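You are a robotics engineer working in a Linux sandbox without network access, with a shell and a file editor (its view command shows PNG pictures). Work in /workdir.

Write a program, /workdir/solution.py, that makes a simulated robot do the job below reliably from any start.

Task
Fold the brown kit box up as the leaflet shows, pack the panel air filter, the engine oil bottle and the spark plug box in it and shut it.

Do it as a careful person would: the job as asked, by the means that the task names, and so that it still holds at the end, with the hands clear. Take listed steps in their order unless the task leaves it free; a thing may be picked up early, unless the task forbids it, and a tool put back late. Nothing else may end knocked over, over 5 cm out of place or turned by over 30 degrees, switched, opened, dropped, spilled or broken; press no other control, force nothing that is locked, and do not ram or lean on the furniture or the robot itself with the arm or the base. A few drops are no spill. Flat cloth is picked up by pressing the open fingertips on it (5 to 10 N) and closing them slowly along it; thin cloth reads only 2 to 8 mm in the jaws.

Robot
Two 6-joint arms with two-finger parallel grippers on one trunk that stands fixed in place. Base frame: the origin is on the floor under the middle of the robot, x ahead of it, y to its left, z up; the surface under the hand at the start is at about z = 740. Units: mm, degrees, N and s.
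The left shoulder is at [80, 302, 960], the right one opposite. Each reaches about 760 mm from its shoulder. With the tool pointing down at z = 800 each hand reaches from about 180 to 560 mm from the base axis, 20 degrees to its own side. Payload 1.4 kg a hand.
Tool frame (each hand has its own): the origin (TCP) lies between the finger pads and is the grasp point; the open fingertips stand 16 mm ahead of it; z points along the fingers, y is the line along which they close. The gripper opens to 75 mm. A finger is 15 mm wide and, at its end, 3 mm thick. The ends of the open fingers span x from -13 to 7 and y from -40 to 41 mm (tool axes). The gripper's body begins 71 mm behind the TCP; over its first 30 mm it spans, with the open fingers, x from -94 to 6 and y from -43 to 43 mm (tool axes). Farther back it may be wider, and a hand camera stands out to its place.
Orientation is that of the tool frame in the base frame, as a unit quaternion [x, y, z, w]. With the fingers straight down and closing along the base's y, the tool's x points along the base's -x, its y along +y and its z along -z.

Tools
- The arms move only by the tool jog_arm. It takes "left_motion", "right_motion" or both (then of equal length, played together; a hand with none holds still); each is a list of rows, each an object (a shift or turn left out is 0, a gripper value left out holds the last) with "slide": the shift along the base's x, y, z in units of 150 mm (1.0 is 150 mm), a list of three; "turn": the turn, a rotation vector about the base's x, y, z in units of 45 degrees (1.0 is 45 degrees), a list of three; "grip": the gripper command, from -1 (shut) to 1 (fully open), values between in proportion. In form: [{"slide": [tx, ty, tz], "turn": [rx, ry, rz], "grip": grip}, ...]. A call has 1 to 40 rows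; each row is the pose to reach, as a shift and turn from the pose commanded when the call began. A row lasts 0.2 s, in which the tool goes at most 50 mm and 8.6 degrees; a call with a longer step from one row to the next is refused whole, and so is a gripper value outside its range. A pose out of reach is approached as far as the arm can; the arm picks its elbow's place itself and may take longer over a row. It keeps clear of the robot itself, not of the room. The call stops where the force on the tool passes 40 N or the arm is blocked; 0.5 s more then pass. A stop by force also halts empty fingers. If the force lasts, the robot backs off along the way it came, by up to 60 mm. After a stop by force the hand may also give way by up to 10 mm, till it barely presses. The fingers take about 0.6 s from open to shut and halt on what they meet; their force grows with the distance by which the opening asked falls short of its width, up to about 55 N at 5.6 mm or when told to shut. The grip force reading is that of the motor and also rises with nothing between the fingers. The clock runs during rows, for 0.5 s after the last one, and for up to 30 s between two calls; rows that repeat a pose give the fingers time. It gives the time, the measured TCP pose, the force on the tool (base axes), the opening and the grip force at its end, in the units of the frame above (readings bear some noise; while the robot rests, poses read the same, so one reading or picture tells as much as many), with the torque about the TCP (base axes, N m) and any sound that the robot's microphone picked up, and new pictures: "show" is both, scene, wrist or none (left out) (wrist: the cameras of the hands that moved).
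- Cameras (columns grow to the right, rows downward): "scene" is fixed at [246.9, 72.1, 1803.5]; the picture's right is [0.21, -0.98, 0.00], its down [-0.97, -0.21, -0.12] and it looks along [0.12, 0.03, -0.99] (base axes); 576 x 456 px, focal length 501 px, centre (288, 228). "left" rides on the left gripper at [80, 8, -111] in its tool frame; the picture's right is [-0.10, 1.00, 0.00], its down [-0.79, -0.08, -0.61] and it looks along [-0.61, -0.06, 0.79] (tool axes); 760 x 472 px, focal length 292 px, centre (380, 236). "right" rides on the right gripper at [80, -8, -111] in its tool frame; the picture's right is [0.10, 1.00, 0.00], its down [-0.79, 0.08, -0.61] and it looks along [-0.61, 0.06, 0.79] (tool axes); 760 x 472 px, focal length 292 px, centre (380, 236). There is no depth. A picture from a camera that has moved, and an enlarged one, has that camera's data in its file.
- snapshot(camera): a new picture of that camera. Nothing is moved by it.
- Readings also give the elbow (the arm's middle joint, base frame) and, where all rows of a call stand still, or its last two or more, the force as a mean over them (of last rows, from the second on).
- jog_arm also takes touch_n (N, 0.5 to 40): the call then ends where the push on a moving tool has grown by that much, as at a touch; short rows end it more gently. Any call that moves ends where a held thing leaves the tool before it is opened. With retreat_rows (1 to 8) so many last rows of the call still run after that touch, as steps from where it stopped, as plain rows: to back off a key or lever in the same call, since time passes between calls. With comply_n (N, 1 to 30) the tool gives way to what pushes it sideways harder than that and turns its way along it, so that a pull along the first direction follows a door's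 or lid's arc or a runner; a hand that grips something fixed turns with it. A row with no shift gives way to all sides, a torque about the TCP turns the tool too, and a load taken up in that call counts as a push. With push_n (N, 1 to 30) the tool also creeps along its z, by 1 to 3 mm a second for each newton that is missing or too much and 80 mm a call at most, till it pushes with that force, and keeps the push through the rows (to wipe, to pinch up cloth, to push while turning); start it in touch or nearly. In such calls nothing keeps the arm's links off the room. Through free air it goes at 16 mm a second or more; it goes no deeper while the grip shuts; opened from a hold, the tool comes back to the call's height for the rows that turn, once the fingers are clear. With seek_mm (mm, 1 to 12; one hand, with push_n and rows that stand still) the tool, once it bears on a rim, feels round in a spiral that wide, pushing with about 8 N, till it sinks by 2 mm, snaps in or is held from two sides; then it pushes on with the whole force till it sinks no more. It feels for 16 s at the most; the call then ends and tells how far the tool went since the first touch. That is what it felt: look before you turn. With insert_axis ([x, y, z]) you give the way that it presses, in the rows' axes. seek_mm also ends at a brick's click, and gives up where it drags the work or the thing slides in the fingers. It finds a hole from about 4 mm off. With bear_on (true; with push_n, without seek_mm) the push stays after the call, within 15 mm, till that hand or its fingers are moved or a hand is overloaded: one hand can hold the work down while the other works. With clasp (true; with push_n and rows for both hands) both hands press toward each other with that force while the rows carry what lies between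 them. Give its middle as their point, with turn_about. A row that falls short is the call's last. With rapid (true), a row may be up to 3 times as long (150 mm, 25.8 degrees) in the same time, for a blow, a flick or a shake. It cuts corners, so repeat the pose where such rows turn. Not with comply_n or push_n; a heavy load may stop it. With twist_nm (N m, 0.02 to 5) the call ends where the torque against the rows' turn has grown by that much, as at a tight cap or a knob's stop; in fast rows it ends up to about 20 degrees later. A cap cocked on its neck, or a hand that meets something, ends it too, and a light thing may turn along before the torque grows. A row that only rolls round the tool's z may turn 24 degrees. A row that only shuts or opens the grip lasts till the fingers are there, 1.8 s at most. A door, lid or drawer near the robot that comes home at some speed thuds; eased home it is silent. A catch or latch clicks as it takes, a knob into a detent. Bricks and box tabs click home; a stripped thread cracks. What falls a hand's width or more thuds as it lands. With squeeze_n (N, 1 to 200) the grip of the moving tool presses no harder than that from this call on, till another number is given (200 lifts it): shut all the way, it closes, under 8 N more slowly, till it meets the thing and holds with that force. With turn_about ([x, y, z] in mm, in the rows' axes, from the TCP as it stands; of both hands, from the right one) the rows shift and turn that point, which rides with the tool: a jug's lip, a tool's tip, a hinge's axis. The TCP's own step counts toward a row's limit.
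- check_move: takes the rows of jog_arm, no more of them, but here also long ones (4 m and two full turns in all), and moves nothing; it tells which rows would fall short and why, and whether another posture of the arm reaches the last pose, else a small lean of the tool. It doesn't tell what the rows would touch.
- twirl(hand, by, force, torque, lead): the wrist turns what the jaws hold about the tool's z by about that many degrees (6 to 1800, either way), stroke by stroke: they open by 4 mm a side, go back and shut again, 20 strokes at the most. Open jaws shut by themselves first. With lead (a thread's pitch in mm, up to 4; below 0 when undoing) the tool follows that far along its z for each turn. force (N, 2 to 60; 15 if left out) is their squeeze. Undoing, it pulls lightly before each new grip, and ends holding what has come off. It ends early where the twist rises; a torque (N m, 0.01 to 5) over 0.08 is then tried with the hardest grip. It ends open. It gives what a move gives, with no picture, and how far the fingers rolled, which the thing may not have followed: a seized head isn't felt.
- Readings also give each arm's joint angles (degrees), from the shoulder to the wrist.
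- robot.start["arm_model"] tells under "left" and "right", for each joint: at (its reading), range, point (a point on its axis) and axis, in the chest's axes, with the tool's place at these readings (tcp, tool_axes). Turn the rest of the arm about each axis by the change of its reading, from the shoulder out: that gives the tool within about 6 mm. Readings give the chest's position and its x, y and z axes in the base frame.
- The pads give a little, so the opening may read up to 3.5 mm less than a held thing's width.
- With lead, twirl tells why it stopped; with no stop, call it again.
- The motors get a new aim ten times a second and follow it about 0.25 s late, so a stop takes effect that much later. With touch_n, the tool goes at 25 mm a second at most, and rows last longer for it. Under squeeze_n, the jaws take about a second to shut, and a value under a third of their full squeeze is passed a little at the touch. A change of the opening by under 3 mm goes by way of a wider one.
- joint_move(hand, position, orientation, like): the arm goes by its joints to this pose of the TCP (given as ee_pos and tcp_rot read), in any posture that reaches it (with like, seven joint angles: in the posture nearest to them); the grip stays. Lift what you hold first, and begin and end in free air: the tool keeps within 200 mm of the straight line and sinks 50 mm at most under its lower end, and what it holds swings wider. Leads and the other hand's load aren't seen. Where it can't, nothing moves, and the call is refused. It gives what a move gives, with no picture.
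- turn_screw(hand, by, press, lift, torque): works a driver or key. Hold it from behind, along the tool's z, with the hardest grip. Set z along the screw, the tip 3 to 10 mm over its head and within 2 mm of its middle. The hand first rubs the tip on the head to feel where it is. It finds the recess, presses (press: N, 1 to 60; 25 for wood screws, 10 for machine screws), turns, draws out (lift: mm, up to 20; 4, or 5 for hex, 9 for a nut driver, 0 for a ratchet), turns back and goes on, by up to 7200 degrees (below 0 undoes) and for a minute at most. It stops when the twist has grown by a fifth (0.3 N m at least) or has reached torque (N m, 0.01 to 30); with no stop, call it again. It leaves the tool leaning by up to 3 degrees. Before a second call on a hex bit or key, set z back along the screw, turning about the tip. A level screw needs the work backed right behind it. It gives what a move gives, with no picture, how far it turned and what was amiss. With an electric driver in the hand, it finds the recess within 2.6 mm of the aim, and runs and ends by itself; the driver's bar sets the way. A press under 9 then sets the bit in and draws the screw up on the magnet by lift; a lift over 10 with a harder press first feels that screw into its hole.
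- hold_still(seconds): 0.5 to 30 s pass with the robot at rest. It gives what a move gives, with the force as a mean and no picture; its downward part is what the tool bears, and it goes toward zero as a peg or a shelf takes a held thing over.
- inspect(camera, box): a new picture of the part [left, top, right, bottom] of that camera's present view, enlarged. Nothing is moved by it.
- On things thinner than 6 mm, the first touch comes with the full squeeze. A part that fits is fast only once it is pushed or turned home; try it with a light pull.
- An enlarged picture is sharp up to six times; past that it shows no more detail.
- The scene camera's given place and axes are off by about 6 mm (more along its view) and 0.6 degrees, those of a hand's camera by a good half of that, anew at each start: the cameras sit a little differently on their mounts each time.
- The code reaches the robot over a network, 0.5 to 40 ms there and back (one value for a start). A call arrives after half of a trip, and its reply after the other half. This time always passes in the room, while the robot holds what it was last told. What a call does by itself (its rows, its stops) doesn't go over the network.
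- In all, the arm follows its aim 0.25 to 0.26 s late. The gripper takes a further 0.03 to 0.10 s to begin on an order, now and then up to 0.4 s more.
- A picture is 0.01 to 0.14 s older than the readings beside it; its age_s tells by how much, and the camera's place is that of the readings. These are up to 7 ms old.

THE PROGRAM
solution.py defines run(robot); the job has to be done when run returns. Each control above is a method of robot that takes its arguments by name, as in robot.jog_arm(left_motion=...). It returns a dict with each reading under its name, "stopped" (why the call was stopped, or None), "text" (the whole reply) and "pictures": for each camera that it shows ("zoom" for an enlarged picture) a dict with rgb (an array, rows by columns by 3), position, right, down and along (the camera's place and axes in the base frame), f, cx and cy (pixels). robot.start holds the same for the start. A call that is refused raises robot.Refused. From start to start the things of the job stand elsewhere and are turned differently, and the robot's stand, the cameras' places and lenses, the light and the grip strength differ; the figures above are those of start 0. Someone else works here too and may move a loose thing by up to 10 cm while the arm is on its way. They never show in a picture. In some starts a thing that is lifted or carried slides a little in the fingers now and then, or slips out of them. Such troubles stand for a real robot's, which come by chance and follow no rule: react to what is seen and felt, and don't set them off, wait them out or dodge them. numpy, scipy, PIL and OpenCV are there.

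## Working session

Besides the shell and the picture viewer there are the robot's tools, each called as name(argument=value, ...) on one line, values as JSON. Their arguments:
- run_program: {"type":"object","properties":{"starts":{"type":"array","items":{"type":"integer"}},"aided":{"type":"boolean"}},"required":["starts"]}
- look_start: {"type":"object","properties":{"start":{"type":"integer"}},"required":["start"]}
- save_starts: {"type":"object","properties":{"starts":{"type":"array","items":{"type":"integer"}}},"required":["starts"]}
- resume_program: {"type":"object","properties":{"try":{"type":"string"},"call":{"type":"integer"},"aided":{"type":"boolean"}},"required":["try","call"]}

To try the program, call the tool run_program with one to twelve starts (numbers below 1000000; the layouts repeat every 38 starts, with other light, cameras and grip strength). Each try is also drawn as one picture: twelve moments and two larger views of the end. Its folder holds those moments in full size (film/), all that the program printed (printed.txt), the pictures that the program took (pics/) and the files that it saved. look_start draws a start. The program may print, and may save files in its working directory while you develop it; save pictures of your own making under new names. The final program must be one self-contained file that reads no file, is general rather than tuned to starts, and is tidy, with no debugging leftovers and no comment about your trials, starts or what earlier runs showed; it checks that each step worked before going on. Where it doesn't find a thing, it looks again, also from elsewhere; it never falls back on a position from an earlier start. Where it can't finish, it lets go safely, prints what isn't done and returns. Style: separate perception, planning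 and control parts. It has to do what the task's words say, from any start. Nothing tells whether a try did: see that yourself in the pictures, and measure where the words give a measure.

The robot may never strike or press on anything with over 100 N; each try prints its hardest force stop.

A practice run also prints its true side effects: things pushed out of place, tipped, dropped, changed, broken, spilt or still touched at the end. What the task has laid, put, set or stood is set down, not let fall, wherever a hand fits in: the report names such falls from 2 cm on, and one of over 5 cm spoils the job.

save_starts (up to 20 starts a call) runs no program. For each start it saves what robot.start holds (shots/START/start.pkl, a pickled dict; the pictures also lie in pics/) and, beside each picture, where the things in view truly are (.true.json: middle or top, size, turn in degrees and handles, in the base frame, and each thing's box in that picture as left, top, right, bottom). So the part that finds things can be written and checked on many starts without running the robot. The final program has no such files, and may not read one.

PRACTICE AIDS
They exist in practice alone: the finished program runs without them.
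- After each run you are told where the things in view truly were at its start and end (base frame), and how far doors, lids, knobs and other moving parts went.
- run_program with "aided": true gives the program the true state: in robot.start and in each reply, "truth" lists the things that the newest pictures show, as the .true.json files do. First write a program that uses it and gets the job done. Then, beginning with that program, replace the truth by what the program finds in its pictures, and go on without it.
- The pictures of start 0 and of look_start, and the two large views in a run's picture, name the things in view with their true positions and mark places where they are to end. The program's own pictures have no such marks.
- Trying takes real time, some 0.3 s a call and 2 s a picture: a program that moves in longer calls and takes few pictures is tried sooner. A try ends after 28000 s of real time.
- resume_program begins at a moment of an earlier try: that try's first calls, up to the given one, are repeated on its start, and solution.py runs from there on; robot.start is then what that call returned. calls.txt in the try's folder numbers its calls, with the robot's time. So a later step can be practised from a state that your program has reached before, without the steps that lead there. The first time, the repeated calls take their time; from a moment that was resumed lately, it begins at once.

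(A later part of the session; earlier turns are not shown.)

resume_program(try="116_start11517", call=418, aided=true)

```text
start 11517: the program ran to its end; ended at 622 s after 29 calls; force stops 0; side effects: none; picture: runs/129_start11517/film.png
truly, at the start (base frame, mm): brown kit box middle [272.0, 66.0, 741.0], turned -81.0 degrees; panel air filter middle [427.0, 298.0, 750.0], turned -12.0 degrees; brown kit box inside top [276.0, 66.0, 743.0], turned -81.0 degrees; engine oil bottle middle [490.0, -231.0, 752.0], turned 171.0 degrees; spark plug box middle [324.0, 475.0, 752.0], turned 63.0 degrees; brown kit box right outer wall middle [292.0, -55.0, 741.0], turned to -0.0 degrees (shut 90.0, open 0.0); brown kit box right wall top middle [297.0, -87.0, 741.0], turned to 0.0 degrees (shut 90.0, open 0.0); brown kit box right front ear middle [206.0, -63.0, 741.0], turned to -0.0 degrees (shut 90.0, open 0.0); brown kit box right inner wall middle [303.0, -119.0, 741.0], turned to 0.0 degrees (shut 90.0, open 0.0); brown kit box right back ear middle [377.0, -35.0, 741.0], turned to 0.0 degrees (shut 90.0, open 0.0); brown kit box front wall middle [186.0, 51.0, 741.0], turned to 0.0 degrees (shut 90.0, open 0.0); brown kit box back wall middle [359.0, 80.0, 741.0], turned to -0.0 degrees (shut 90.0, open 0.0); brown kit box left back ear middle [339.0, 194.0, 741.0], turned to 0.0 degrees (shut 90.0, open 0.0); brown kit box right lid wing middle [462.0, -8.0, 741.0], turned to 0.0 degrees (shut 90.0, open 0.0); brown kit box left inner wall middle [242.0, 250.0, 741.0], turned to 0.0 degrees (shut 90.0, open 0.0); brown kit box left wall top middle [247.0, 218.0, 741.0], turned to 0.0 degrees (shut 90.0, open 0.0)
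truly, at the end (base frame, mm): brown kit box middle [430.0, -4.0, 741.0], turned -88.0 degrees; panel air filter middle [431.0, 462.0, 750.0], turned 11.0 degrees; brown kit box inside top [434.0, -3.0, 743.0], turned -88.0 degrees; engine oil bottle middle [581.0, -299.0, 752.0], turned -179.0 degrees; spark plug box middle [324.0, 475.0, 752.0], turned 63.0 degrees; brown kit box right front ear middle [397.0, -91.0, 771.0], turned to 98.5 degrees (shut 90.0, open 0.0); brown kit box right lid wing middle [501.0, -104.0, 858.0], turned to 0.0 degrees (shut 90.0, open 0.0); brown kit box right back ear middle [467.0, -88.0, 770.0], turned to 98.0 degrees (shut 90.0, open 0.0); brown kit box left wall top middle [426.0, 87.0, 799.0], turned to 92.3 degrees (shut 90.0, open 0.0); brown kit box left lid wing middle [493.0, 102.0, 858.0], turned to -1.3 degrees (shut 90.0, open 0.0); brown kit box lid middle [497.0, -1.0, 857.0], turned to -2.9 degrees (shut 90.0, open 0.0); brown kit box right outer wall middle [434.0, -126.0, 742.0], turned to 0.7 degrees (shut 90.0, open 0.0); brown kit box left front ear middle [391.0, 85.0, 771.0], turned to 89.8 degrees (shut 90.0, open 0.0); brown kit box front wall middle [368.0, -6.0, 770.0], turned to 85.1 degrees (shut 90.0, open 0.0); brown kit box left outer wall middle [426.0, 90.0, 771.0], turned to 89.5 degrees (shut 90.0, open 0.0); brown kit box left inner wall middle [426.0, 83.0, 771.0], turned to 87.0 degrees (shut 90.0, open 0.0)
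truly, parts that move: brown kit box right outer wall turns from 90 (shut) to 0 (open) degrees: -0 at the start, -0 to 0.8 on the way, 0.7 at the end; brown kit box right wall top turns from 90 (shut) to 0 (open) degrees: 0 at the start, 0 to 0.6 on the way, 0.5 at the end; brown kit box right front ear turns from 90 (shut) to 0 (open) degrees: -0 at the start, -0 to 99.2 on the way, 98.5 at the end; brown kit box right inner wall turns from 90 (shut) to 0 (open) degrees: 0 at the start, 0 to 0.4 on the way, 0.4 at the end; brown kit box right back ear turns from 90 (shut) to 0 (open) degrees: 0 at the start, 0 to 98.5 on the way, 98 at the end; brown kit box front wall turns from 90 (shut) to 0 (open) degrees: 0 at the start, 0 to 85.2 on the way, 85.1 at the end; brown kit box back wall turns from 90 (shut) to 0 (open) degrees: -0 at the start, -0 to 92.2 on the way, 87.3 at the end; brown kit box left back ear turns from 90 (shut) to 0 (open) degrees: 0 at the start, 0 to 102.7 on the way, 89.5 at the end
```

```bash
cd /workdir && cut -c1-170 runs/129_start11517/detail.txt | sed 's/ r\[[^o]*o[0-9.]*//' | sed -n '6,26p'; cut -c1-170 runs/129_start11517/log.txt
```

```text
424 crease_rim SW l[0 160 88]F[1 -1 -1]o0.0 
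425 crease_rim l[0 134 55]F[1 -1 -2]o0.0 B=88
426 crease_rim l[-2 88 63]F[6 -5 -9]o0.0 Lt=52 Lo=91
427 crease_rim l[-6 89 54]F[-1 0 -22]o0.0 LBe=93 Li=66 Lt=93 LFe=93
428 crease_rim l[-31 171 129]F[-3 0 2]o0.0 Lt=49
429 refold_side_wall SW l[-40 173 66]F[-1 0 -3]o0.0 Lo=52 LFe=88
430 refold_side_wall l[-22 150 59]F[0 0 -2]o43.7 LBe=89
431 refold_side_wall l[-2 80 48]F[2 -3 -1]o43.7 Li=68 Lo=82
432 refold_side_wall l[-2 89 54]F[-1 1 0]o23.9 B=90 Li=78 Lt=53 x=431 y=-2 z=744 yaw=-88 tilt=2
433 refold_side_wall l[-1 87 50]F[3 -2 -2]o20.5 B=88 Li=88 Lt=56 Lo=86 z=742 tilt=0
434 refold_side_wall l[1 85 42]F[3 -2 -2]o22.0 Li=90 Lt=63 Lo=88
435 refold_side_wall l[1 84 35]F[0 0 -3]o21.7 Li=94 Lt=65
436 refold_side_wall l[2 87 29]F[-2 3 1]o16.3 Li=101 Lt=69
437 seat_tabs l[1 88 29]F[1 -1 0]o8.4 Li=110 Lo=90 LFe=90
438 seat_tabs l[1 89 31]F[-2 1 5]o8.4 RBe=98
439 seat_tabs l[0 88 31]F[-1 1 4]o8.7 
# NOTE 440 heard click, click
440 seat_tabs l[1 89 17]F[9 -2 -18]o9.1 Li=100 Lt=80 x=429 y=-4
# NOTE 441 left hand out of reach, approached as far as the arm can row 1 (row 1: the arm can't take that pose from this posture; short by 0.0 mm and 3.0 degr
441 seat_tabs l[2 89 19]F[1 0 0]o20.1 
442 seat_tabs l[2 89 74]F[1 -1 0]o20.1 
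 NOTE 440 heard click, click
 NOTE 441 left hand out of reach, approached as far as the arm can row 1 (row 1: the arm can't take that pose from this posture; short by 0.0 mm and 3.0 degr
end call 446 clock 622 real 101
```

```bash
cd /workdir && ls && cat mk && wc -l src/* && ./mk 'USE_TRUTH=False' && python -m pyflakes solution.py | head
```

```text
dev
dev_old1
dev_old2
dt
ed
lg
lib.py
mk
pics
runs
sd
shots
sm
solution.py
src
src_100
src_104
src_111
src_113
start0
tmp
#!/bin/bash
# usage: ./mk 'python settings' [extra files]   |   ./mk final
cd /workdir
if [ "$1" = final ]; then cat src/*.py > solution.py; else s="$1"; shift; (cat src/*.py dev/harness.py "$@"; echo "$s") > solution.py; fi
(cat src/*.py dev/harness.py dev/geom.py) > lib.py
python3 -c "import solution" && python3 -m pyflakes solution.py 2>/dev/null | head
  106 src/a_geometry.py
  148 src/b_arm.py
  106 src/c_box.py
  229 src/d_see.py
  176 src/e_fit.py
  225 src/f_plan.py
  306 src/g_control.py
  657 src/h_skills.py
  114 src/i_job.py
 2067 total
python3.13: No module named pyflakes
```

run_program(starts=[12687,30105,30100,30135,30025,30035,30087,30082,30037,30034,30077,30130], aided=true)

```text
start 12687: the program ran to its end; ended at 691 s after 479 calls; force stops 0; side effects: none; picture: runs/130_start12687/film.png
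truly, at the start (base frame, mm): brown kit box middle [459.0, -99.0, 741.0], turned 49.0 degrees; panel air filter middle [490.0, 309.0, 750.0], turned 64.0 degrees; brown kit box inside top [456.0, -96.0, 743.0], turned 49.0 degrees; engine oil bottle middle [573.0, -353.0, 752.0], turned 87.0 degrees; spark plug box middle [631.0, 279.0, 752.0], turned 126.0 degrees; brown kit box left back ear middle [317.0, -128.0, 741.0], turned to 0.0 degrees (shut 90.0, open 0.0); brown kit box left outer wall middle [378.0, -191.0, 741.0], turned to -0.0 degrees (shut 90.0, open 0.0); brown kit box left wall top middle [356.0, -215.0, 741.0], turned to 0.0 degrees (shut 90.0, open 0.0); brown kit box left lid wing middle [259.0, -60.0, 741.0], turned to 0.0 degrees (shut 90.0, open 0.0); brown kit box left inner wall middle [335.0, -239.0, 741.0], turned to 0.0 degrees (shut 90.0, open 0.0); brown kit box back wall middle [393.0, -40.0, 741.0], turned to -0.0 degrees (shut 90.0, open 0.0); brown kit box lid middle [328.0, 17.0, 741.0], turned to -0.0 degrees (shut 90.0, open 0.0); brown kit box left front ear middle [447.0, -243.0, 741.0], turned to -0.0 degrees (shut 90.0, open 0.0); brown kit box tuck flap middle [266.0, 71.0, 741.0], turned to -0.0 degrees (shut 90.0, open 0.0); brown kit box front wall middle [525.0, -156.0, 741.0], turned to 0.0 degrees (shut 90.0, open 0.0); brown kit box right back ear middle [470.0, 46.0, 741.0], turned to 0.0 degrees (shut 90.0, open 0.0)
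truly, at the end (base frame, mm): brown kit box middle [427.0, -3.0, 741.0], turned -88.0 degrees; spark plug box middle [425.0, -4.0, 755.0], turned -178.0 degrees; brown kit box left wall top middle [425.0, 88.0, 799.0], turned to 93.7 degrees (shut 90.0, open 0.0); brown kit box right front ear middle [395.0, -94.0, 771.0], turned to 89.5 degrees (shut 90.0, open 0.0); brown kit box right wall top middle [430.0, -93.0, 799.0], turned to 93.4 degrees (shut 90.0, open 0.0); brown kit box left outer wall middle [425.0, 91.0, 771.0], turned to 89.5 degrees (shut 90.0, open 0.0); brown kit box right outer wall middle [430.0, -96.0, 771.0], turned to 89.5 degrees (shut 90.0, open 0.0); brown kit box left inner wall middle [425.0, 84.0, 771.0], turned to 85.6 degrees (shut 90.0, open 0.0); brown kit box left lid wing middle [427.0, 80.0, 776.0], turned to 88.9 degrees (shut 90.0, open 0.0); brown kit box right inner wall middle [430.0, -89.0, 771.0], turned to 85.9 degrees (shut 90.0, open 0.0); brown kit box right lid wing middle [433.0, -85.0, 776.0], turned to 88.9 degrees (shut 90.0, open 0.0)
truly, parts that move: brown kit box left back ear turns from 90 (shut) to 0 (open) degrees: 0 at the start, -4.1 to 169.9 on the way, 89.5 at the end; brown kit box left outer wall turns from 90 (shut) to 0 (open) degrees: -0 at the start, -0 to 90.7 on the way, 89.5 at the end; brown kit box left wall top turns from 90 (shut) to 0 (open) degrees: 0 at the start, 0 to 98.1 on the way, 93.7 at the end; brown kit box left lid wing turns from 90 (shut) to 0 (open) degrees: 0 at the start, 0 to 91.9 on the way, 88.9 at the end; brown kit box left inner wall turns from 90 (shut) to 0 (open) degrees: 0 at the start, 0 to 111.8 on the way, 85.6 at the end; brown kit box back wall turns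 from 90 (shut) to 0 (open) degrees: -0 at the start, -0.1 to 139.8 on the way, 88.8 at the end; brown kit box lid turns from 90 (shut) to 0 (open) degrees: -0 at the start, -27.4 to 93.6 on the way, 93.5 at the end; brown kit box left front ear turns from 90 (shut) to 0 (open) degrees: -0 at the start, -16.7 to 172 on the way, 89.5 at the end

start 30105: the program ran to its end; ended at 698 s after 506 calls; force stops 0; side effects: none; picture: runs/130_start30105/film.png
truly, at the start (base frame, mm): brown kit box middle [463.0, 31.0, 741.0], turned -121.0 degrees; panel air filter middle [358.0, 297.0, 750.0], turned 96.0 degrees; brown kit box inside top [467.0, 29.0, 743.0], turned -121.0 degrees; engine oil bottle middle [567.0, -331.0, 752.0], turned -145.0 degrees; spark plug box middle [698.0, 150.0, 752.0], turned -91.0 degrees; brown kit box right inner wall middle [368.0, -129.0, 741.0], turned to 0.0 degrees (shut 90.0, open 0.0); brown kit box right wall top middle [384.0, -102.0, 741.0], turned to 0.0 degrees (shut 90.0, open 0.0); brown kit box left front ear middle [448.0, 175.0, 741.0], turned to -0.0 degrees (shut 90.0, open 0.0); brown kit box right front ear middle [330.0, -24.0, 741.0], turned to -0.0 degrees (shut 90.0, open 0.0); brown kit box right outer wall middle [401.0, -74.0, 741.0], turned to -0.0 degrees (shut 90.0, open 0.0); brown kit box front wall middle [388.0, 76.0, 741.0], turned to 0.0 degrees (shut 90.0, open 0.0); brown kit box left outer wall middle [526.0, 136.0, 741.0], turned to -0.0 degrees (shut 90.0, open 0.0); brown kit box right back ear middle [479.0, -113.0, 741.0], turned to 0.0 degrees (shut 90.0, open 0.0); brown kit box left wall top middle [543.0, 164.0, 741.0], turned to 0.0 degrees (shut 90.0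, open 0.0); brown kit box left inner wall middle [559.0, 192.0, 741.0], turned to 0.0 degrees (shut 90.0, open 0.0); brown kit box back wall middle [539.0, -14.0, 741.0], turned to -0.0 degrees (shut 90.0, open 0.0)
truly, at the end (base frame, mm): brown kit box middle [414.0, 8.0, 741.0], turned -89.0 degrees; spark plug box middle [414.0, 9.0, 755.0], turned -178.0 degrees; brown kit box left wall top middle [411.0, 98.0, 800.0], turned to 90.2 degrees (shut 90.0, open 0.0); brown kit box right wall top middle [416.0, -82.0, 799.0], turned to 92.5 degrees (shut 90.0, open 0.0); brown kit box right front ear middle [380.0, -83.0, 772.0], turned to 89.5 degrees (shut 90.0, open 0.0); brown kit box left outer wall middle [411.0, 102.0, 771.0], turned to 89.5 degrees (shut 90.0, open 0.0); brown kit box left inner wall middle [411.0, 95.0, 771.0], turned to 89.1 degrees (shut 90.0, open 0.0); brown kit box right outer wall middle [416.0, -85.0, 771.0], turned to 89.5 degrees (shut 90.0, open 0.0); brown kit box right inner wall middle [416.0, -78.0, 771.0], turned to 86.8 degrees (shut 90.0, open 0.0); brown kit box right lid wing middle [419.0, -74.0, 776.0], turned to 88.9 degrees (shut 90.0, open 0.0)
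truly, parts that move: brown kit box right inner wall turns from 90 (shut) to 0 (open) degrees: 0 at the start, 0 to 108.5 on the way, 86.8 at the end; brown kit box right wall top turns from 90 (shut) to 0 (open) degrees: 0 at the start, 0 to 94.9 on the way, 92.5 at the end; brown kit box left front ear turns from 90 (shut) to 0 (open) degrees: -0 at the start, -17.4 to 172 on the way, 89.5 at the end; brown kit box right front ear turns from 90 (shut) to 0 (open) degrees: -0 at the start, -17.4 to 172 on the way, 89.5 at the end; brown kit box right outer wall turns from 90 (shut) to 0 (open) degrees: -0 at the start, -0 to 90.7 on the way, 89.5 at the end; brown kit box front wall turns from 90 (shut) to 0 (open) degrees: 0 at the start, 0 to 142.5 on the way, 84.7 at the end; brown kit box left outer wall turns from 90 (shut) to 0 (open) degrees: -0 at the start, -0 to 90.8 on the way, 89.5 at the end; brown kit box right back ear turns from 90 (shut) to 0 (open) degrees: 0 at the start, -5.3 to 172 on the way, 89.5 at the end

start 30100: the program ran to its end; ended at 795 s after 561 calls; force stops 2, the hardest at 43 N; side effects: none; picture: runs/130_start30100/film.png
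truly, at the start (base frame, mm): brown kit box middle [531.0, -28.0, 741.0], turned 101.0 degrees; panel air filter middle [554.0, 335.0, 750.0], turned -80.0 degrees; brown kit box inside top [527.0, -29.0, 743.0], turned 101.0 degrees; engine oil bottle middle [545.0, -376.0, 752.0], turned -52.0 degrees; spark plug box middle [684.0, 139.0, 752.0], turned 87.0 degrees; brown kit box tuck flap middle [279.0, -77.0, 741.0], turned to -0.0 degrees (shut 90.0, open 0.0); brown kit box left lid wing middle [378.0, -163.0, 741.0], turned to 0.0 degrees (shut 90.0, open 0.0); brown kit box lid middle [360.0, -61.0, 741.0], turned to -0.0 degrees (shut 90.0, open 0.0); brown kit box left back ear middle [468.0, -158.0, 741.0], turned to 0.0 degrees (shut 90.0, open 0.0); brown kit box back wall middle [445.0, -45.0, 741.0], turned to -0.0 degrees (shut 90.0, open 0.0); brown kit box right lid wing middle [339.0, 40.0, 741.0], turned to 0.0 degrees (shut 90.0, open 0.0); brown kit box left outer wall middle [554.0, -148.0, 741.0], turned to -0.0 degrees (shut 90.0, open 0.0); brown kit box right back ear middle [424.0, 70.0, 741.0], turned to 0.0 degrees (shut 90.0, open 0.0); brown kit box left wall top middle [561.0, -180.0, 741.0], turned to 0.0 degrees (shut 90.0, open 0.0); brown kit box left inner wall middle [567.0, -211.0, 741.0], turned to 0.0 degrees (shut 90.0, open 0.0); brown kit box right outer wall middle [508.0, 92.0, 741.0], turned to -0.0 degrees (shut 90.0, open 0.0)
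truly, at the end (base frame, mm): brown kit box middle [436.0, -13.0, 741.0], turned -93.0 degrees; brown kit box inside top [440.0, -13.0, 743.0], turned -93.0 degrees; engine oil bottle middle [434.0, -57.0, 755.0], turned -2.0 degrees; spark plug box middle [436.0, -9.0, 755.0], turned 179.0 degrees; brown kit box right wall top middle [431.0, -103.0, 799.0], turned to 92.5 degrees (shut 90.0, open 0.0); brown kit box right front ear middle [395.0, -101.0, 771.0], turned to 89.5 degrees (shut 90.0, open 0.0); brown kit box right lid wing middle [428.0, -95.0, 791.0], turned to 88.5 degrees (shut 90.0, open 0.0); brown kit box right outer wall middle [431.0, -106.0, 771.0], turned to 89.5 degrees (shut 90.0, open 0.0); brown kit box right inner wall middle [431.0, -99.0, 771.0], turned to 86.8 degrees (shut 90.0, open 0.0); brown kit box left wall top middle [440.0, 77.0, 799.0], turned to 91.7 degrees (shut 90.0, open 0.0); brown kit box left lid wing middle [437.0, 70.0, 791.0], turned to 87.7 degrees (shut 90.0, open 0.0); brown kit box left outer wall middle [441.0, 81.0, 771.0], turned to 89.5 degrees (shut 90.0, open 0.0); brown kit box tuck flap middle [380.0, -10.0, 799.0], turned to 95.8 degrees (shut 90.0, open 0.0); brown kit box lid middle [438.0, -13.0, 812.0], turned to 77.5 degrees (shut 90.0, open 0.0); brown kit box front wall middle [374.0, -9.0, 770.0], turned to 84.7 degrees (shut 90.0, open 0.0)
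truly, parts that move: brown kit box tuck flap turns from 90 (shut) to 0 (open) degrees: -0 at the start, -1.1 to 107 on the way, 95.8 at the end; brown kit box left lid wing turns from 90 (shut) to 0 (open) degrees: 0 at the start, -1.5 to 91.2 on the way, 87.7 at the end; brown kit box lid turns from 90 (shut) to 0 (open) degrees: -0 at the start, -25.7 to 79.1 on the way, 77.5 at the end; brown kit box left back ear turns from 90 (shut) to 0 (open) degrees: 0 at the start, -3.1 to 172 on the way, 89.5 at the end; brown kit box back wall turns from 90 (shut) to 0 (open) degrees: -0 at the start, -0 to 138.2 on the way, 90 at the end; brown kit box right lid wing turns from 90 (shut) to 0 (open) degrees: 0 at the start, -0.5 to 92.7 on the way, 88.5 at the end; brown kit box left outer wall turns from 90 (shut) to 0 (open) degrees: -0 at the start, -0 to 90.8 on the way, 89.5 at the end; brown kit box right back ear turns from 90 (shut) to 0 (open) degrees: 0 at the start, -5.6 to 171.2 on the way, 89.5 at the end

start 30135: the program ran to its end; ended at 694 s after 504 calls; force stops 2, the hardest at 44 N; side effects: none; picture: runs/130_start30135/film.png
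truly, at the start (base frame, mm): brown kit box middle [417.0, -51.0, 741.0], turned 91.0 degrees; panel air filter middle [596.0, 143.0, 750.0], turned -24.0 degrees; brown kit box inside top [413.0, -51.0, 743.0], turned 91.0 degrees; engine oil bottle middle [429.0, -459.0, 752.0], turned -24.0 degrees; spark plug box middle [413.0, 407.0, 752.0], turned -27.0 degrees; brown kit box right back ear middle [329.0, 64.0, 741.0], turned to 0.0 degrees (shut 90.0, open 0.0); brown kit box right inner wall middle [415.0, 136.0, 741.0], turned to 0.0 degrees (shut 90.0, open 0.0); brown kit box right lid wing middle [240.0, 50.0, 741.0], turned to 0.0 degrees (shut 90.0, open 0.0); brown kit box right wall top middle [415.0, 104.0, 741.0], turned to 0.0 degrees (shut 90.0, open 0.0); brown kit box right outer wall middle [415.0, 72.0, 741.0], turned to -0.0 degrees (shut 90.0, open 0.0); brown kit box back wall middle [328.0, -52.0, 741.0], turned to -0.0 degrees (shut 90.0, open 0.0); brown kit box lid middle [242.0, -53.0, 741.0], turned to -0.0 degrees (shut 90.0, open 0.0); brown kit box right front ear middle [502.0, 66.0, 741.0], turned to -0.0 degrees (shut 90.0, open 0.0); brown kit box tuck flap middle [159.0, -54.0, 741.0], turned to -0.0 degrees (shut 90.0, open 0.0); brown kit box front wall middle [504.0, -50.0, 741.0], turned to 0.0 degrees (shut 90.0, open 0.0); brown kit box left inner wall middle [419.0, -238.0, 741.0], turned to 0.0 degrees (shut 90.0, open 0.0)
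truly, at the end (base frame, mm): brown kit box middle [430.0, -2.0, 741.0], turned -90.0 degrees; spark plug box middle [432.0, -4.0, 755.0], turned 0.0 degrees; brown kit box right wall top middle [430.0, -93.0, 799.0], turned to 92.4 degrees (shut 90.0, open 0.0); brown kit box right front ear middle [395.0, -93.0, 772.0], turned to 89.5 degrees (shut 90.0, open 0.0); brown kit box left wall top middle [429.0, 88.0, 800.0], turned to 89.6 degrees (shut 90.0, open 0.0); brown kit box right outer wall middle [430.0, -96.0, 771.0], turned to 89.5 degrees (shut 90.0, open 0.0); brown kit box left outer wall middle [429.0, 91.0, 771.0], turned to 89.5 degrees (shut 90.0, open 0.0); brown kit box right inner wall middle [430.0, -89.0, 771.0], turned to 86.9 degrees (shut 90.0, open 0.0); brown kit box left inner wall middle [429.0, 84.0, 771.0], turned to 89.7 degrees (shut 90.0, open 0.0); brown kit box right lid wing middle [434.0, -85.0, 776.0], turned to 88.9 degrees (shut 90.0, open 0.0); brown kit box left lid wing middle [433.0, 80.0, 776.0], turned to 88.9 degrees (shut 90.0, open 0.0)
truly, parts that move: brown kit box right back ear turns from 90 (shut) to 0 (open) degrees: 0 at the start, -7 to 172 on the way, 89.5 at the end; brown kit box right inner wall turns from 90 (shut) to 0 (open) degrees: 0 at the start, 0 to 109.2 on the way, 86.9 at the end; brown kit box right lid wing turns from 90 (shut) to 0 (open) degrees: 0 at the start, -0.2 to 93.6 on the way, 88.9 at the end; brown kit box right wall top turns from 90 (shut) to 0 (open) degrees: 0 at the start, 0 to 95.8 on the way, 92.4 at the end; brown kit box right outer wall turns from 90 (shut) to 0 (open) degrees: -0 at the start, -0 to 90.7 on the way, 89.5 at the end; brown kit box back wall turns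 from 90 (shut) to 0 (open) degrees: -0 at the start, -0 to 139.1 on the way, 87.5 at the end; brown kit box lid turns from 90 (shut) to 0 (open) degrees: -0 at the start, -27.4 to 94.9 on the way, 94.8 at the end; brown kit box right front ear turns from 90 (shut) to 0 (open) degrees: -0 at the start, -14.1 to 172 on the way, 89.5 at the end

start 30025: the program ran to its end; ended at 686 s after 496 calls; force stops 0; side effects: none; picture: runs/130_start30025/film.png
truly, at the start (base frame, mm): brown kit box middle [447.0, 116.0, 741.0], turned -91.0 degrees; panel air filter middle [707.0, 382.0, 750.0], turned 102.0 degrees; brown kit box inside top [451.0, 116.0, 743.0], turned -91.0 degrees; engine oil bottle middle [606.0, -219.0, 752.0], turned -38.0 degrees; spark plug box middle [587.0, 332.0, 752.0], turned -159.0 degrees; brown kit box right front ear middle [357.0, 2.0, 741.0], turned to -0.0 degrees (shut 90.0, open 0.0); brown kit box right wall top middle [443.0, -38.0, 741.0], turned to 0.0 degrees (shut 90.0, open 0.0); brown kit box front wall middle [359.0, 118.0, 741.0], turned to -0.0 degrees (shut 90.0, open 0.0); brown kit box right outer wall middle [444.0, -6.0, 741.0], turned to -0.0 degrees (shut 90.0, open 0.0); brown kit box right inner wall middle [442.0, -70.0, 741.0], turned to 0.0 degrees (shut 90.0, open 0.0); brown kit box right back ear middle [531.0, -2.0, 741.0], turned to 0.0 degrees (shut 90.0, open 0.0); brown kit box left front ear middle [363.0, 234.0, 741.0], turned to -0.0 degrees (shut 90.0, open 0.0); brown kit box back wall middle [535.0, 114.0, 741.0], turned to -0.0 degrees (shut 90.0, open 0.0); brown kit box left outer wall middle [449.0, 239.0, 741.0], turned to -0.0 degrees (shut 90.0, open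 0.0); brown kit box left inner wall middle [451.0, 303.0, 741.0], turned to 0.0 degrees (shut 90.0, open 0.0); brown kit box left wall top middle [450.0, 271.0, 741.0], turned to 0.0 degrees (shut 90.0, open 0.0)
truly, at the end (base frame, mm): spark plug box middle [437.0, -1.0, 755.0], turned -178.0 degrees; brown kit box right front ear middle [401.0, -91.0, 771.0], turned to 89.5 degrees (shut 90.0, open 0.0); brown kit box right wall top middle [437.0, -90.0, 799.0], turned to 92.6 degrees (shut 90.0, open 0.0); brown kit box left wall top middle [433.0, 90.0, 799.0], turned to 92.5 degrees (shut 90.0, open 0.0); brown kit box right outer wall middle [437.0, -94.0, 771.0], turned to 89.5 degrees (shut 90.0, open 0.0); brown kit box left outer wall middle [433.0, 93.0, 771.0], turned to 89.5 degrees (shut 90.0, open 0.0); brown kit box right inner wall middle [436.0, -87.0, 771.0], turned to 86.7 degrees (shut 90.0, open 0.0); brown kit box left inner wall middle [433.0, 86.0, 771.0], turned to 86.8 degrees (shut 90.0, open 0.0); brown kit box right lid wing middle [438.0, -83.0, 776.0], turned to 88.9 degrees (shut 90.0, open 0.0); brown kit box left lid wing middle [435.0, 82.0, 776.0], turned to 88.9 degrees (shut 90.0, open 0.0)
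truly, parts that move: brown kit box right front ear turns from 90 (shut) to 0 (open) degrees: -0 at the start, -17.8 to 172 on the way, 89.5 at the end; brown kit box right wall top turns from 90 (shut) to 0 (open) degrees: 0 at the start, 0 to 93.1 on the way, 92.6 at the end; brown kit box front wall turns from 90 (shut) to 0 (open) degrees: -0 at the start, -0 to 142.7 on the way, 84.7 at the end; brown kit box right outer wall turns from 90 (shut) to 0 (open) degrees: -0 at the start, -0.2 to 90.7 on the way, 89.5 at the end; brown kit box right inner wall turns from 90 (shut) to 0 (open) degrees: 0 at the start, 0 to 111.8 on the way, 86.7 at the end; brown kit box right back ear turns from 90 (shut) to 0 (open) degrees: 0 at the start, -8.1 to 171.6 on the way, 89.5 at the end; brown kit box left front ear turns from 90 (shut) to 0 (open) degrees: -0 at the start, -17.8 to 172 on the way, 89.5 at the end; brown kit box back wall turns from 90 (shut) to 0 (open) degrees: -0 at the start, -0 to 139.6 on the way, 89.4 at the end

start 30035: the program ran to its end; ended at 703 s after 505 calls; force stops 0; side effects: none; picture: runs/130_start30035/film.png
truly, at the start (base frame, mm): brown kit box middle [469.0, -19.0, 741.0], turned -164.0 degrees; panel air filter middle [485.0, 219.0, 750.0], turned -152.0 degrees; brown kit box inside top [470.0, -23.0, 743.0], turned -164.0 degrees; engine oil bottle middle [410.0, -314.0, 752.0], turned 89.0 degrees; spark plug box middle [561.0, 361.0, 752.0], turned -83.0 degrees; brown kit box right inner wall middle [289.0, -69.0, 741.0], turned to 0.0 degrees (shut 90.0, open 0.0); brown kit box right wall top middle [319.0, -61.0, 741.0], turned to 0.0 degrees (shut 90.0, open 0.0); brown kit box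 right outer wall middle [351.0, -52.0, 741.0], turned to -0.0 degrees (shut 90.0, open 0.0); brown kit box right front ear middle [333.0, 33.0, 741.0], turned to -0.0 degrees (shut 90.0, open 0.0); brown kit box right back ear middle [380.0, -134.0, 741.0], turned to 0.0 degrees (shut 90.0, open 0.0); brown kit box right lid wing middle [416.0, -216.0, 741.0], turned to 0.0 degrees (shut 90.0, open 0.0); brown kit box front wall middle [445.0, 66.0, 741.0], turned to 0.0 degrees (shut 90.0, open 0.0); brown kit box back wall middle [492.0, -104.0, 741.0], turned to -0.0 degrees (shut 90.0, open 0.0); brown kit box lid middle [516.0, -187.0, 741.0], turned to -0.0 degrees (shut 90.0, open 0.0); brown kit box left outer wall middle [586.0, 14.0, 741.0], turned to -0.0 degrees (shut 90.0, open 0.0); brown kit box left front ear middle [557.0, 96.0, 741.0], turned to -0.0 degrees (shut 90.0, open 0.0)
truly, at the end (base frame, mm): spark plug box middle [426.0, -7.0, 755.0], turned 5.0 degrees; brown kit box left wall top middle [418.0, 84.0, 799.0], turned to 93.7 degrees (shut 90.0, open 0.0); brown kit box right front ear middle [397.0, -99.0, 771.0], turned to 89.5 degrees (shut 90.0, open 0.0); brown kit box right wall top middle [432.0, -96.0, 799.0], turned to 92.8 degrees (shut 90.0, open 0.0); brown kit box left outer wall middle [417.0, 87.0, 771.0], turned to 89.5 degrees (shut 90.0, open 0.0); brown kit box right outer wall middle [433.0, -99.0, 771.0], turned to 89.5 degrees (shut 90.0, open 0.0); brown kit box left inner wall middle [418.0, 80.0, 771.0], turned to 85.6 degrees (shut 90.0, open 0.0); brown kit box right lid wing middle [435.0, -88.0, 776.0], turned to 88.9 degrees (shut 90.0, open 0.0); brown kit box front wall middle [364.0, -11.0, 770.0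], turned to 84.9 degrees (shut 90.0, open 0.0)
truly, parts that move: brown kit box right inner wall turns from 90 (shut) to 0 (open) degrees: 0 at the start, 0 to 111.5 on the way, 86.5 at the end; brown kit box right wall top turns from 90 (shut) to 0 (open) degrees: 0 at the start, 0 to 95.4 on the way, 92.8 at the end; brown kit box right outer wall turns from 90 (shut) to 0 (open) degrees: -0 at the start, -0 to 90.8 on the way, 89.5 at the end; brown kit box right front ear turns from 90 (shut) to 0 (open) degrees: -0 at the start, -14.2 to 172 on the way, 89.5 at the end; brown kit box right back ear turns from 90 (shut) to 0 (open) degrees: 0 at the start, -8.9 to 170.9 on the way, 89.5 at the end; brown kit box right lid wing turns from 90 (shut) to 0 (open) degrees: 0 at the start, 0 to 97.4 on the way, 88.9 at the end; brown kit box front wall turns from 90 (shut) to 0 (open) degrees: 0 at the start, 0 to 141.6 on the way, 84.9 at the end; brown kit box back wall turns from 90 (shut) to 0 (open) degrees: -0 at the start, -0 to 140 on the way, 88.3 at the end

start 30087: the program ran to its end; ended at 732 s after 534 calls; force stops 3, the hardest at 40 N; side effects: none; picture: runs/130_start30087/film.png
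truly, at the start (base frame, mm): brown kit box middle [475.0, -73.0, 741.0], turned 50.0 degrees; panel air filter middle [337.0, 267.0, 750.0], turned -117.0 degrees; brown kit box inside top [472.0, -70.0, 743.0], turned 50.0 degrees; engine oil bottle middle [259.0, -371.0, 752.0], turned -69.0 degrees; spark plug box middle [505.0, 257.0, 752.0], turned 142.0 degrees; brown kit box tuck flap middle [279.0, 94.0, 741.0], turned to -0.0 degrees (shut 90.0, open 0.0); brown kit box lid middle [342.0, 40.0, 741.0], turned to -0.0 degrees (shut 90.0, open 0.0); brown kit box right lid wing middle [408.0, 120.0, 741.0], turned to 0.0 degrees (shut 90.0, open 0.0); brown kit box left back ear middle [334.0, -105.0, 741.0], turned to 0.0 degrees (shut 90.0, open 0.0); brown kit box left lid wing middle [275.0, -38.0, 741.0], turned to 0.0 degrees (shut 90.0, open 0.0); brown kit box back wall middle [408.0, -16.0, 741.0], turned to -0.0 degrees (shut 90.0, open 0.0); brown kit box left wall top middle [375.0, -191.0, 741.0], turned to 0.0 degrees (shut 90.0, open 0.0); brown kit box left outer wall middle [396.0, -166.0, 741.0], turned to -0.0 degrees (shut 90.0, open 0.0); brown kit box right back ear middle [484.0, 72.0, 741.0], turned to 0.0 degrees (shut 90.0, open 0.0); brown kit box left inner wall middle [355.0, -215.0, 741.0], turned to 0.0 degrees (shut 90.0, open 0.0); brown kit box left front ear middle [467.0, -217.0, 741.0], turned to -0.0 degrees (shut 90.0, open 0.0)
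truly, at the end (base frame, mm): spark plug box middle [427.0, -2.0, 755.0], turned -179.0 degrees; brown kit box left wall top middle [424.0, 89.0, 799.0], turned to 93.5 degrees (shut 90.0, open 0.0); brown kit box right front ear middle [390.0, -91.0, 771.0], turned to 89.5 degrees (shut 90.0, open 0.0); brown kit box right wall top middle [426.0, -91.0, 799.0], turned to 92.8 degrees (shut 90.0, open 0.0); brown kit box left outer wall middle [424.0, 93.0, 771.0], turned to 89.5 degrees (shut 90.0, open 0.0); brown kit box right outer wall middle [426.0, -94.0, 771.0], turned to 89.5 degrees (shut 90.0, open 0.0); brown kit box left inner wall middle [424.0, 86.0, 771.0], turned to 85.8 degrees (shut 90.0, open 0.0); brown kit box left lid wing middle [426.0, 82.0, 776.0], turned to 88.9 degrees (shut 90.0, open 0.0); brown kit box right inner wall middle [426.0, -87.0, 771.0], turned to 86.6 degrees (shut 90.0, open 0.0); brown kit box right lid wing middle [428.0, -83.0, 776.0], turned to 88.9 degrees (shut 90.0, open 0.0)
truly, parts that move: brown kit box tuck flap turns from 90 (shut) to 0 (open) degrees: -0 at the start, -1.1 to 107 on the way, 85.8 at the end; brown kit box lid turns from 90 (shut) to 0 (open) degrees: -0 at the start, -26.2 to 93.4 on the way, 93.4 at the end; brown kit box right lid wing turns from 90 (shut) to 0 (open) degrees: 0 at the start, -0.1 to 92.7 on the way, 88.9 at the end; brown kit box left back ear turns from 90 (shut) to 0 (open) degrees: 0 at the start, -3.8 to 166.7 on the way, 89.5 at the end; brown kit box left lid wing turns from 90 (shut) to 0 (open) degrees: 0 at the start, -0.4 to 91.6 on the way, 88.9 at the end; brown kit box back wall turns from 90 (shut) to 0 (open) degrees: -0 at the start, -0 to 138.7 on the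 way, 89 at the end; brown kit box left wall top turns from 90 (shut) to 0 (open) degrees: 0 at the start, 0 to 95.8 on the way, 93.5 at the end; brown kit box left outer wall turns from 90 (shut) to 0 (open) degrees: -0 at the start, -0 to 90.7 on the way, 89.5 at the end

start 30082: the program ran to its end; ended at 797 s after 578 calls; force stops 0; side effects: none; picture: runs/130_start30082/film.png
truly, at the start (base frame, mm): brown kit box middle [434.0, 23.0, 741.0], turned 121.0 degrees; panel air filter middle [576.0, 286.0, 750.0], turned 122.0 degrees; brown kit box inside top [430.0, 21.0, 743.0], turned 121.0 degrees; engine oil bottle middle [384.0, -390.0, 752.0], turned 139.0 degrees; spark plug box middle [524.0, 413.0, 752.0], turned -174.0 degrees; brown kit box left lid wing middle [336.0, -156.0, 741.0], turned to 0.0 degrees (shut 90.0, open 0.0); brown kit box right inner wall middle [338.0, 183.0, 741.0], turned to 0.0 degrees (shut 90.0, open 0.0); brown kit box left back ear middle [419.0, -121.0, 741.0], turned to 0.0 degrees (shut 90.0, open 0.0); brown kit box left inner wall middle [530.0, -138.0, 741.0], turned to 0.0 degrees (shut 90.0, open 0.0); brown kit box right wall top middle [354.0, 156.0, 741.0], turned to 0.0 degrees (shut 90.0, open 0.0)
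truly, at the end (base frame, mm): brown kit box middle [419.0, -1.0, 741.0], turned -87.0 degrees; panel air filter middle [417.0, 48.0, 753.0], turned -178.0 degrees; brown kit box inside top [423.0, -1.0, 743.0], turned -87.0 degrees; engine oil bottle middle [422.0, -51.0, 755.0], turned -173.0 degrees; spark plug box middle [420.0, -2.0, 755.0], turned -178.0 degrees; brown kit box left wall top middle [415.0, 89.0, 799.0], turned to 93.7 degrees (shut 90.0, open 0.0); brown kit box right front ear middle [388.0, -93.0, 771.0], turned to 89.5 degrees (shut 90.0, open 0.0); brown kit box left front ear middle [379.0, 87.0, 771.0], turned to 89.5 degrees (shut 90.0, open 0.0); brown kit box right wall top middle [423.0, -91.0, 799.0], turned to 92.7 degrees (shut 90.0, open 0.0); brown kit box left outer wall middle [414.0, 92.0, 771.0], turned to 89.5 degrees (shut 90.0, open 0.0); brown kit box right outer wall middle [423.0, -95.0, 771.0], turned to 89.5 degrees (shut 90.0, open 0.0); brown kit box left inner wall middle [415.0, 85.0, 771.0], turned to 85.6 degrees (shut 90.0, open 0.0); brown kit box left lid wing middle [418.0, 81.0, 776.0], turned to 88.9 degrees (shut 90.0, open 0.0); brown kit box right inner wall middle [423.0, -88.0, 771.0], turned to 86.6 degrees (shut 90.0, open 0.0); brown kit box right lid wing middle [426.0, -83.0, 776.0], turned to 88.9 degrees (shut 90.0, open 0.0); brown kit box right back ear middle [457.0, -90.0, 770.0], turned to 89.5 degrees (shut 90.0, open 0.0)
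truly, parts that move: brown kit box left lid wing turns from 90 (shut) to 0 (open) degrees: 0 at the start, -0.4 to 93.3 on the way, 88.9 at the end; brown kit box right inner wall turns from 90 (shut) to 0 (open) degrees: 0 at the start, 0 to 108.7 on the way, 86.6 at the end; brown kit box left back ear turns from 90 (shut) to 0 (open) degrees: 0 at the start, -3.7 to 167.9 on the way, 89.5 at the end; brown kit box left inner wall turns from 90 (shut) to 0 (open) degrees: 0 at the start, 0 to 108.1 on the way, 85.6 at the end; brown kit box right wall top turns from 90 (shut) to 0 (open) degrees: 0 at the start, 0 to 94.9 on the way, 92.7 at the end; brown kit box right outer wall turns from 90 (shut) to 0 (open) degrees: -0 at the start, -0 to 90.7 on the way, 89.5 at the end; brown kit box right front ear turns from 90 (shut) to 0 (open) degrees: -0 at the start, -14.1 to 172 on the way, 89.5 at the end; brown kit box right back ear turns from 90 (shut) to 0 (open) degrees: 0 at the start, -9.1 to 171.7 on the way, 89.5 at the end

start 30037: the program ran to its end; ended at 714 s after 505 calls; force stops 1, the hardest at 41 N; side effects: none; picture: runs/130_start30037/film.png
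truly, at the start (base frame, mm): brown kit box middle [374.0, -10.0, 741.0], turned -64.0 degrees; panel air filter middle [529.0, 340.0, 750.0], turned 96.0 degrees; brown kit box inside top [378.0, -9.0, 743.0], turned -64.0 degrees; engine oil bottle middle [402.0, -300.0, 752.0], turned 126.0 degrees; spark plug box middle [422.0, 408.0, 752.0], turned -166.0 degrees; brown kit box front wall middle [296.0, -49.0, 741.0], turned to 0.0 degrees (shut 90.0, open 0.0); brown kit box left front ear middle [245.0, 55.0, 741.0], turned to -0.0 degrees (shut 90.0, open 0.0); brown kit box left inner wall middle [292.0, 157.0, 741.0], turned to 0.0 degrees (shut 90.0, open 0.0); brown kit box right front ear middle [348.0, -153.0, 741.0], turned to -0.0 degrees (shut 90.0, open 0.0); brown kit box left back ear middle [401.0, 132.0, 741.0], turned to 0.0 degrees (shut 90.0, open 0.0); brown kit box left wall top middle [306.0, 129.0, 741.0], turned to 0.0 degrees (shut 90.0, open 0.0); brown kit box left outer wall middle [320.0, 100.0, 741.0], turned to -0.0 degrees (shut 90.0, open 0.0); brown kit box left lid wing middle [486.0, 160.0, 741.0], turned to 0.0 degrees (shut 90.0, open 0.0); brown kit box right outer wall middle [429.0, -120.0, 741.0], turned to -0.0 degrees (shut 90.0, open 0.0); brown kit box back wall middle [454.0, 29.0, 741.0], turned to -0.0 degrees (shut 90.0, open 0.0); brown kit box right wall top middle [443.0, -149.0, 741.0], turned to 0.0 degrees (shut 90.0, open 0.0)
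truly, at the end (base frame, mm): spark plug box middle [429.0, 0.0, 755.0], turned -179.0 degrees; brown kit box right front ear middle [393.0, -90.0, 771.0], turned to 89.5 degrees (shut 90.0, open 0.0); brown kit box right wall top middle [428.0, -90.0, 799.0], turned to 92.5 degrees (shut 90.0, open 0.0); brown kit box left wall top middle [425.0, 91.0, 800.0], turned to 88.8 degrees (shut 90.0, open 0.0); brown kit box right outer wall middle [428.0, -93.0, 771.0], turned to 89.5 degrees (shut 90.0, open 0.0); brown kit box left outer wall middle [425.0, 94.0, 771.0], turned to 89.5 degrees (shut 90.0, open 0.0); brown kit box right inner wall middle [428.0, -86.0, 771.0], turned to 86.8 degrees (shut 90.0, open 0.0); brown kit box left inner wall middle [426.0, 87.0, 771.0], turned to 90.5 degrees (shut 90.0, open 0.0); brown kit box right lid wing middle [432.0, -82.0, 776.0], turned to 88.9 degrees (shut 90.0, open 0.0); brown kit box left lid wing middle [429.0, 83.0, 776.0], turned to 88.9 degrees (shut 90.0, open 0.0)
truly, parts that move: brown kit box front wall turns from 90 (shut) to 0 (open) degrees: 0 at the start, 0 to 139.6 on the way, 85 at the end; brown kit box left front ear turns from 90 (shut) to 0 (open) degrees: -0 at the start, -10.2 to 172 on the way, 89.5 at the end; brown kit box left inner wall turns from 90 (shut) to 0 (open) degrees: 0 at the start, -0.1 to 107.8 on the way, 90.5 at the end; brown kit box right front ear turns from 90 (shut) to 0 (open) degrees: -0 at the start, -10.2 to 172 on the way, 89.5 at the end; brown kit box left back ear turns from 90 (shut) to 0 (open) degrees: 0 at the start, -3.7 to 165.5 on the way, 89.5 at the end; brown kit box left wall top turns from 90 (shut) to 0 (open) degrees: 0 at the start, 0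 to 90 on the way, 88.8 at the end; brown kit box left outer wall turns from 90 (shut) to 0 (open) degrees: -0 at the start, -0 to 90.7 on the way, 89.5 at the end; brown kit box left lid wing turns from 90 (shut) to 0 (open) degrees: 0 at the start, 0 to 91.8 on the way, 88.9 at the end

start 30034: the program ran to its end; ended at 739 s after 534 calls; force stops 0; side effects: none; picture: runs/130_start30034/film.png
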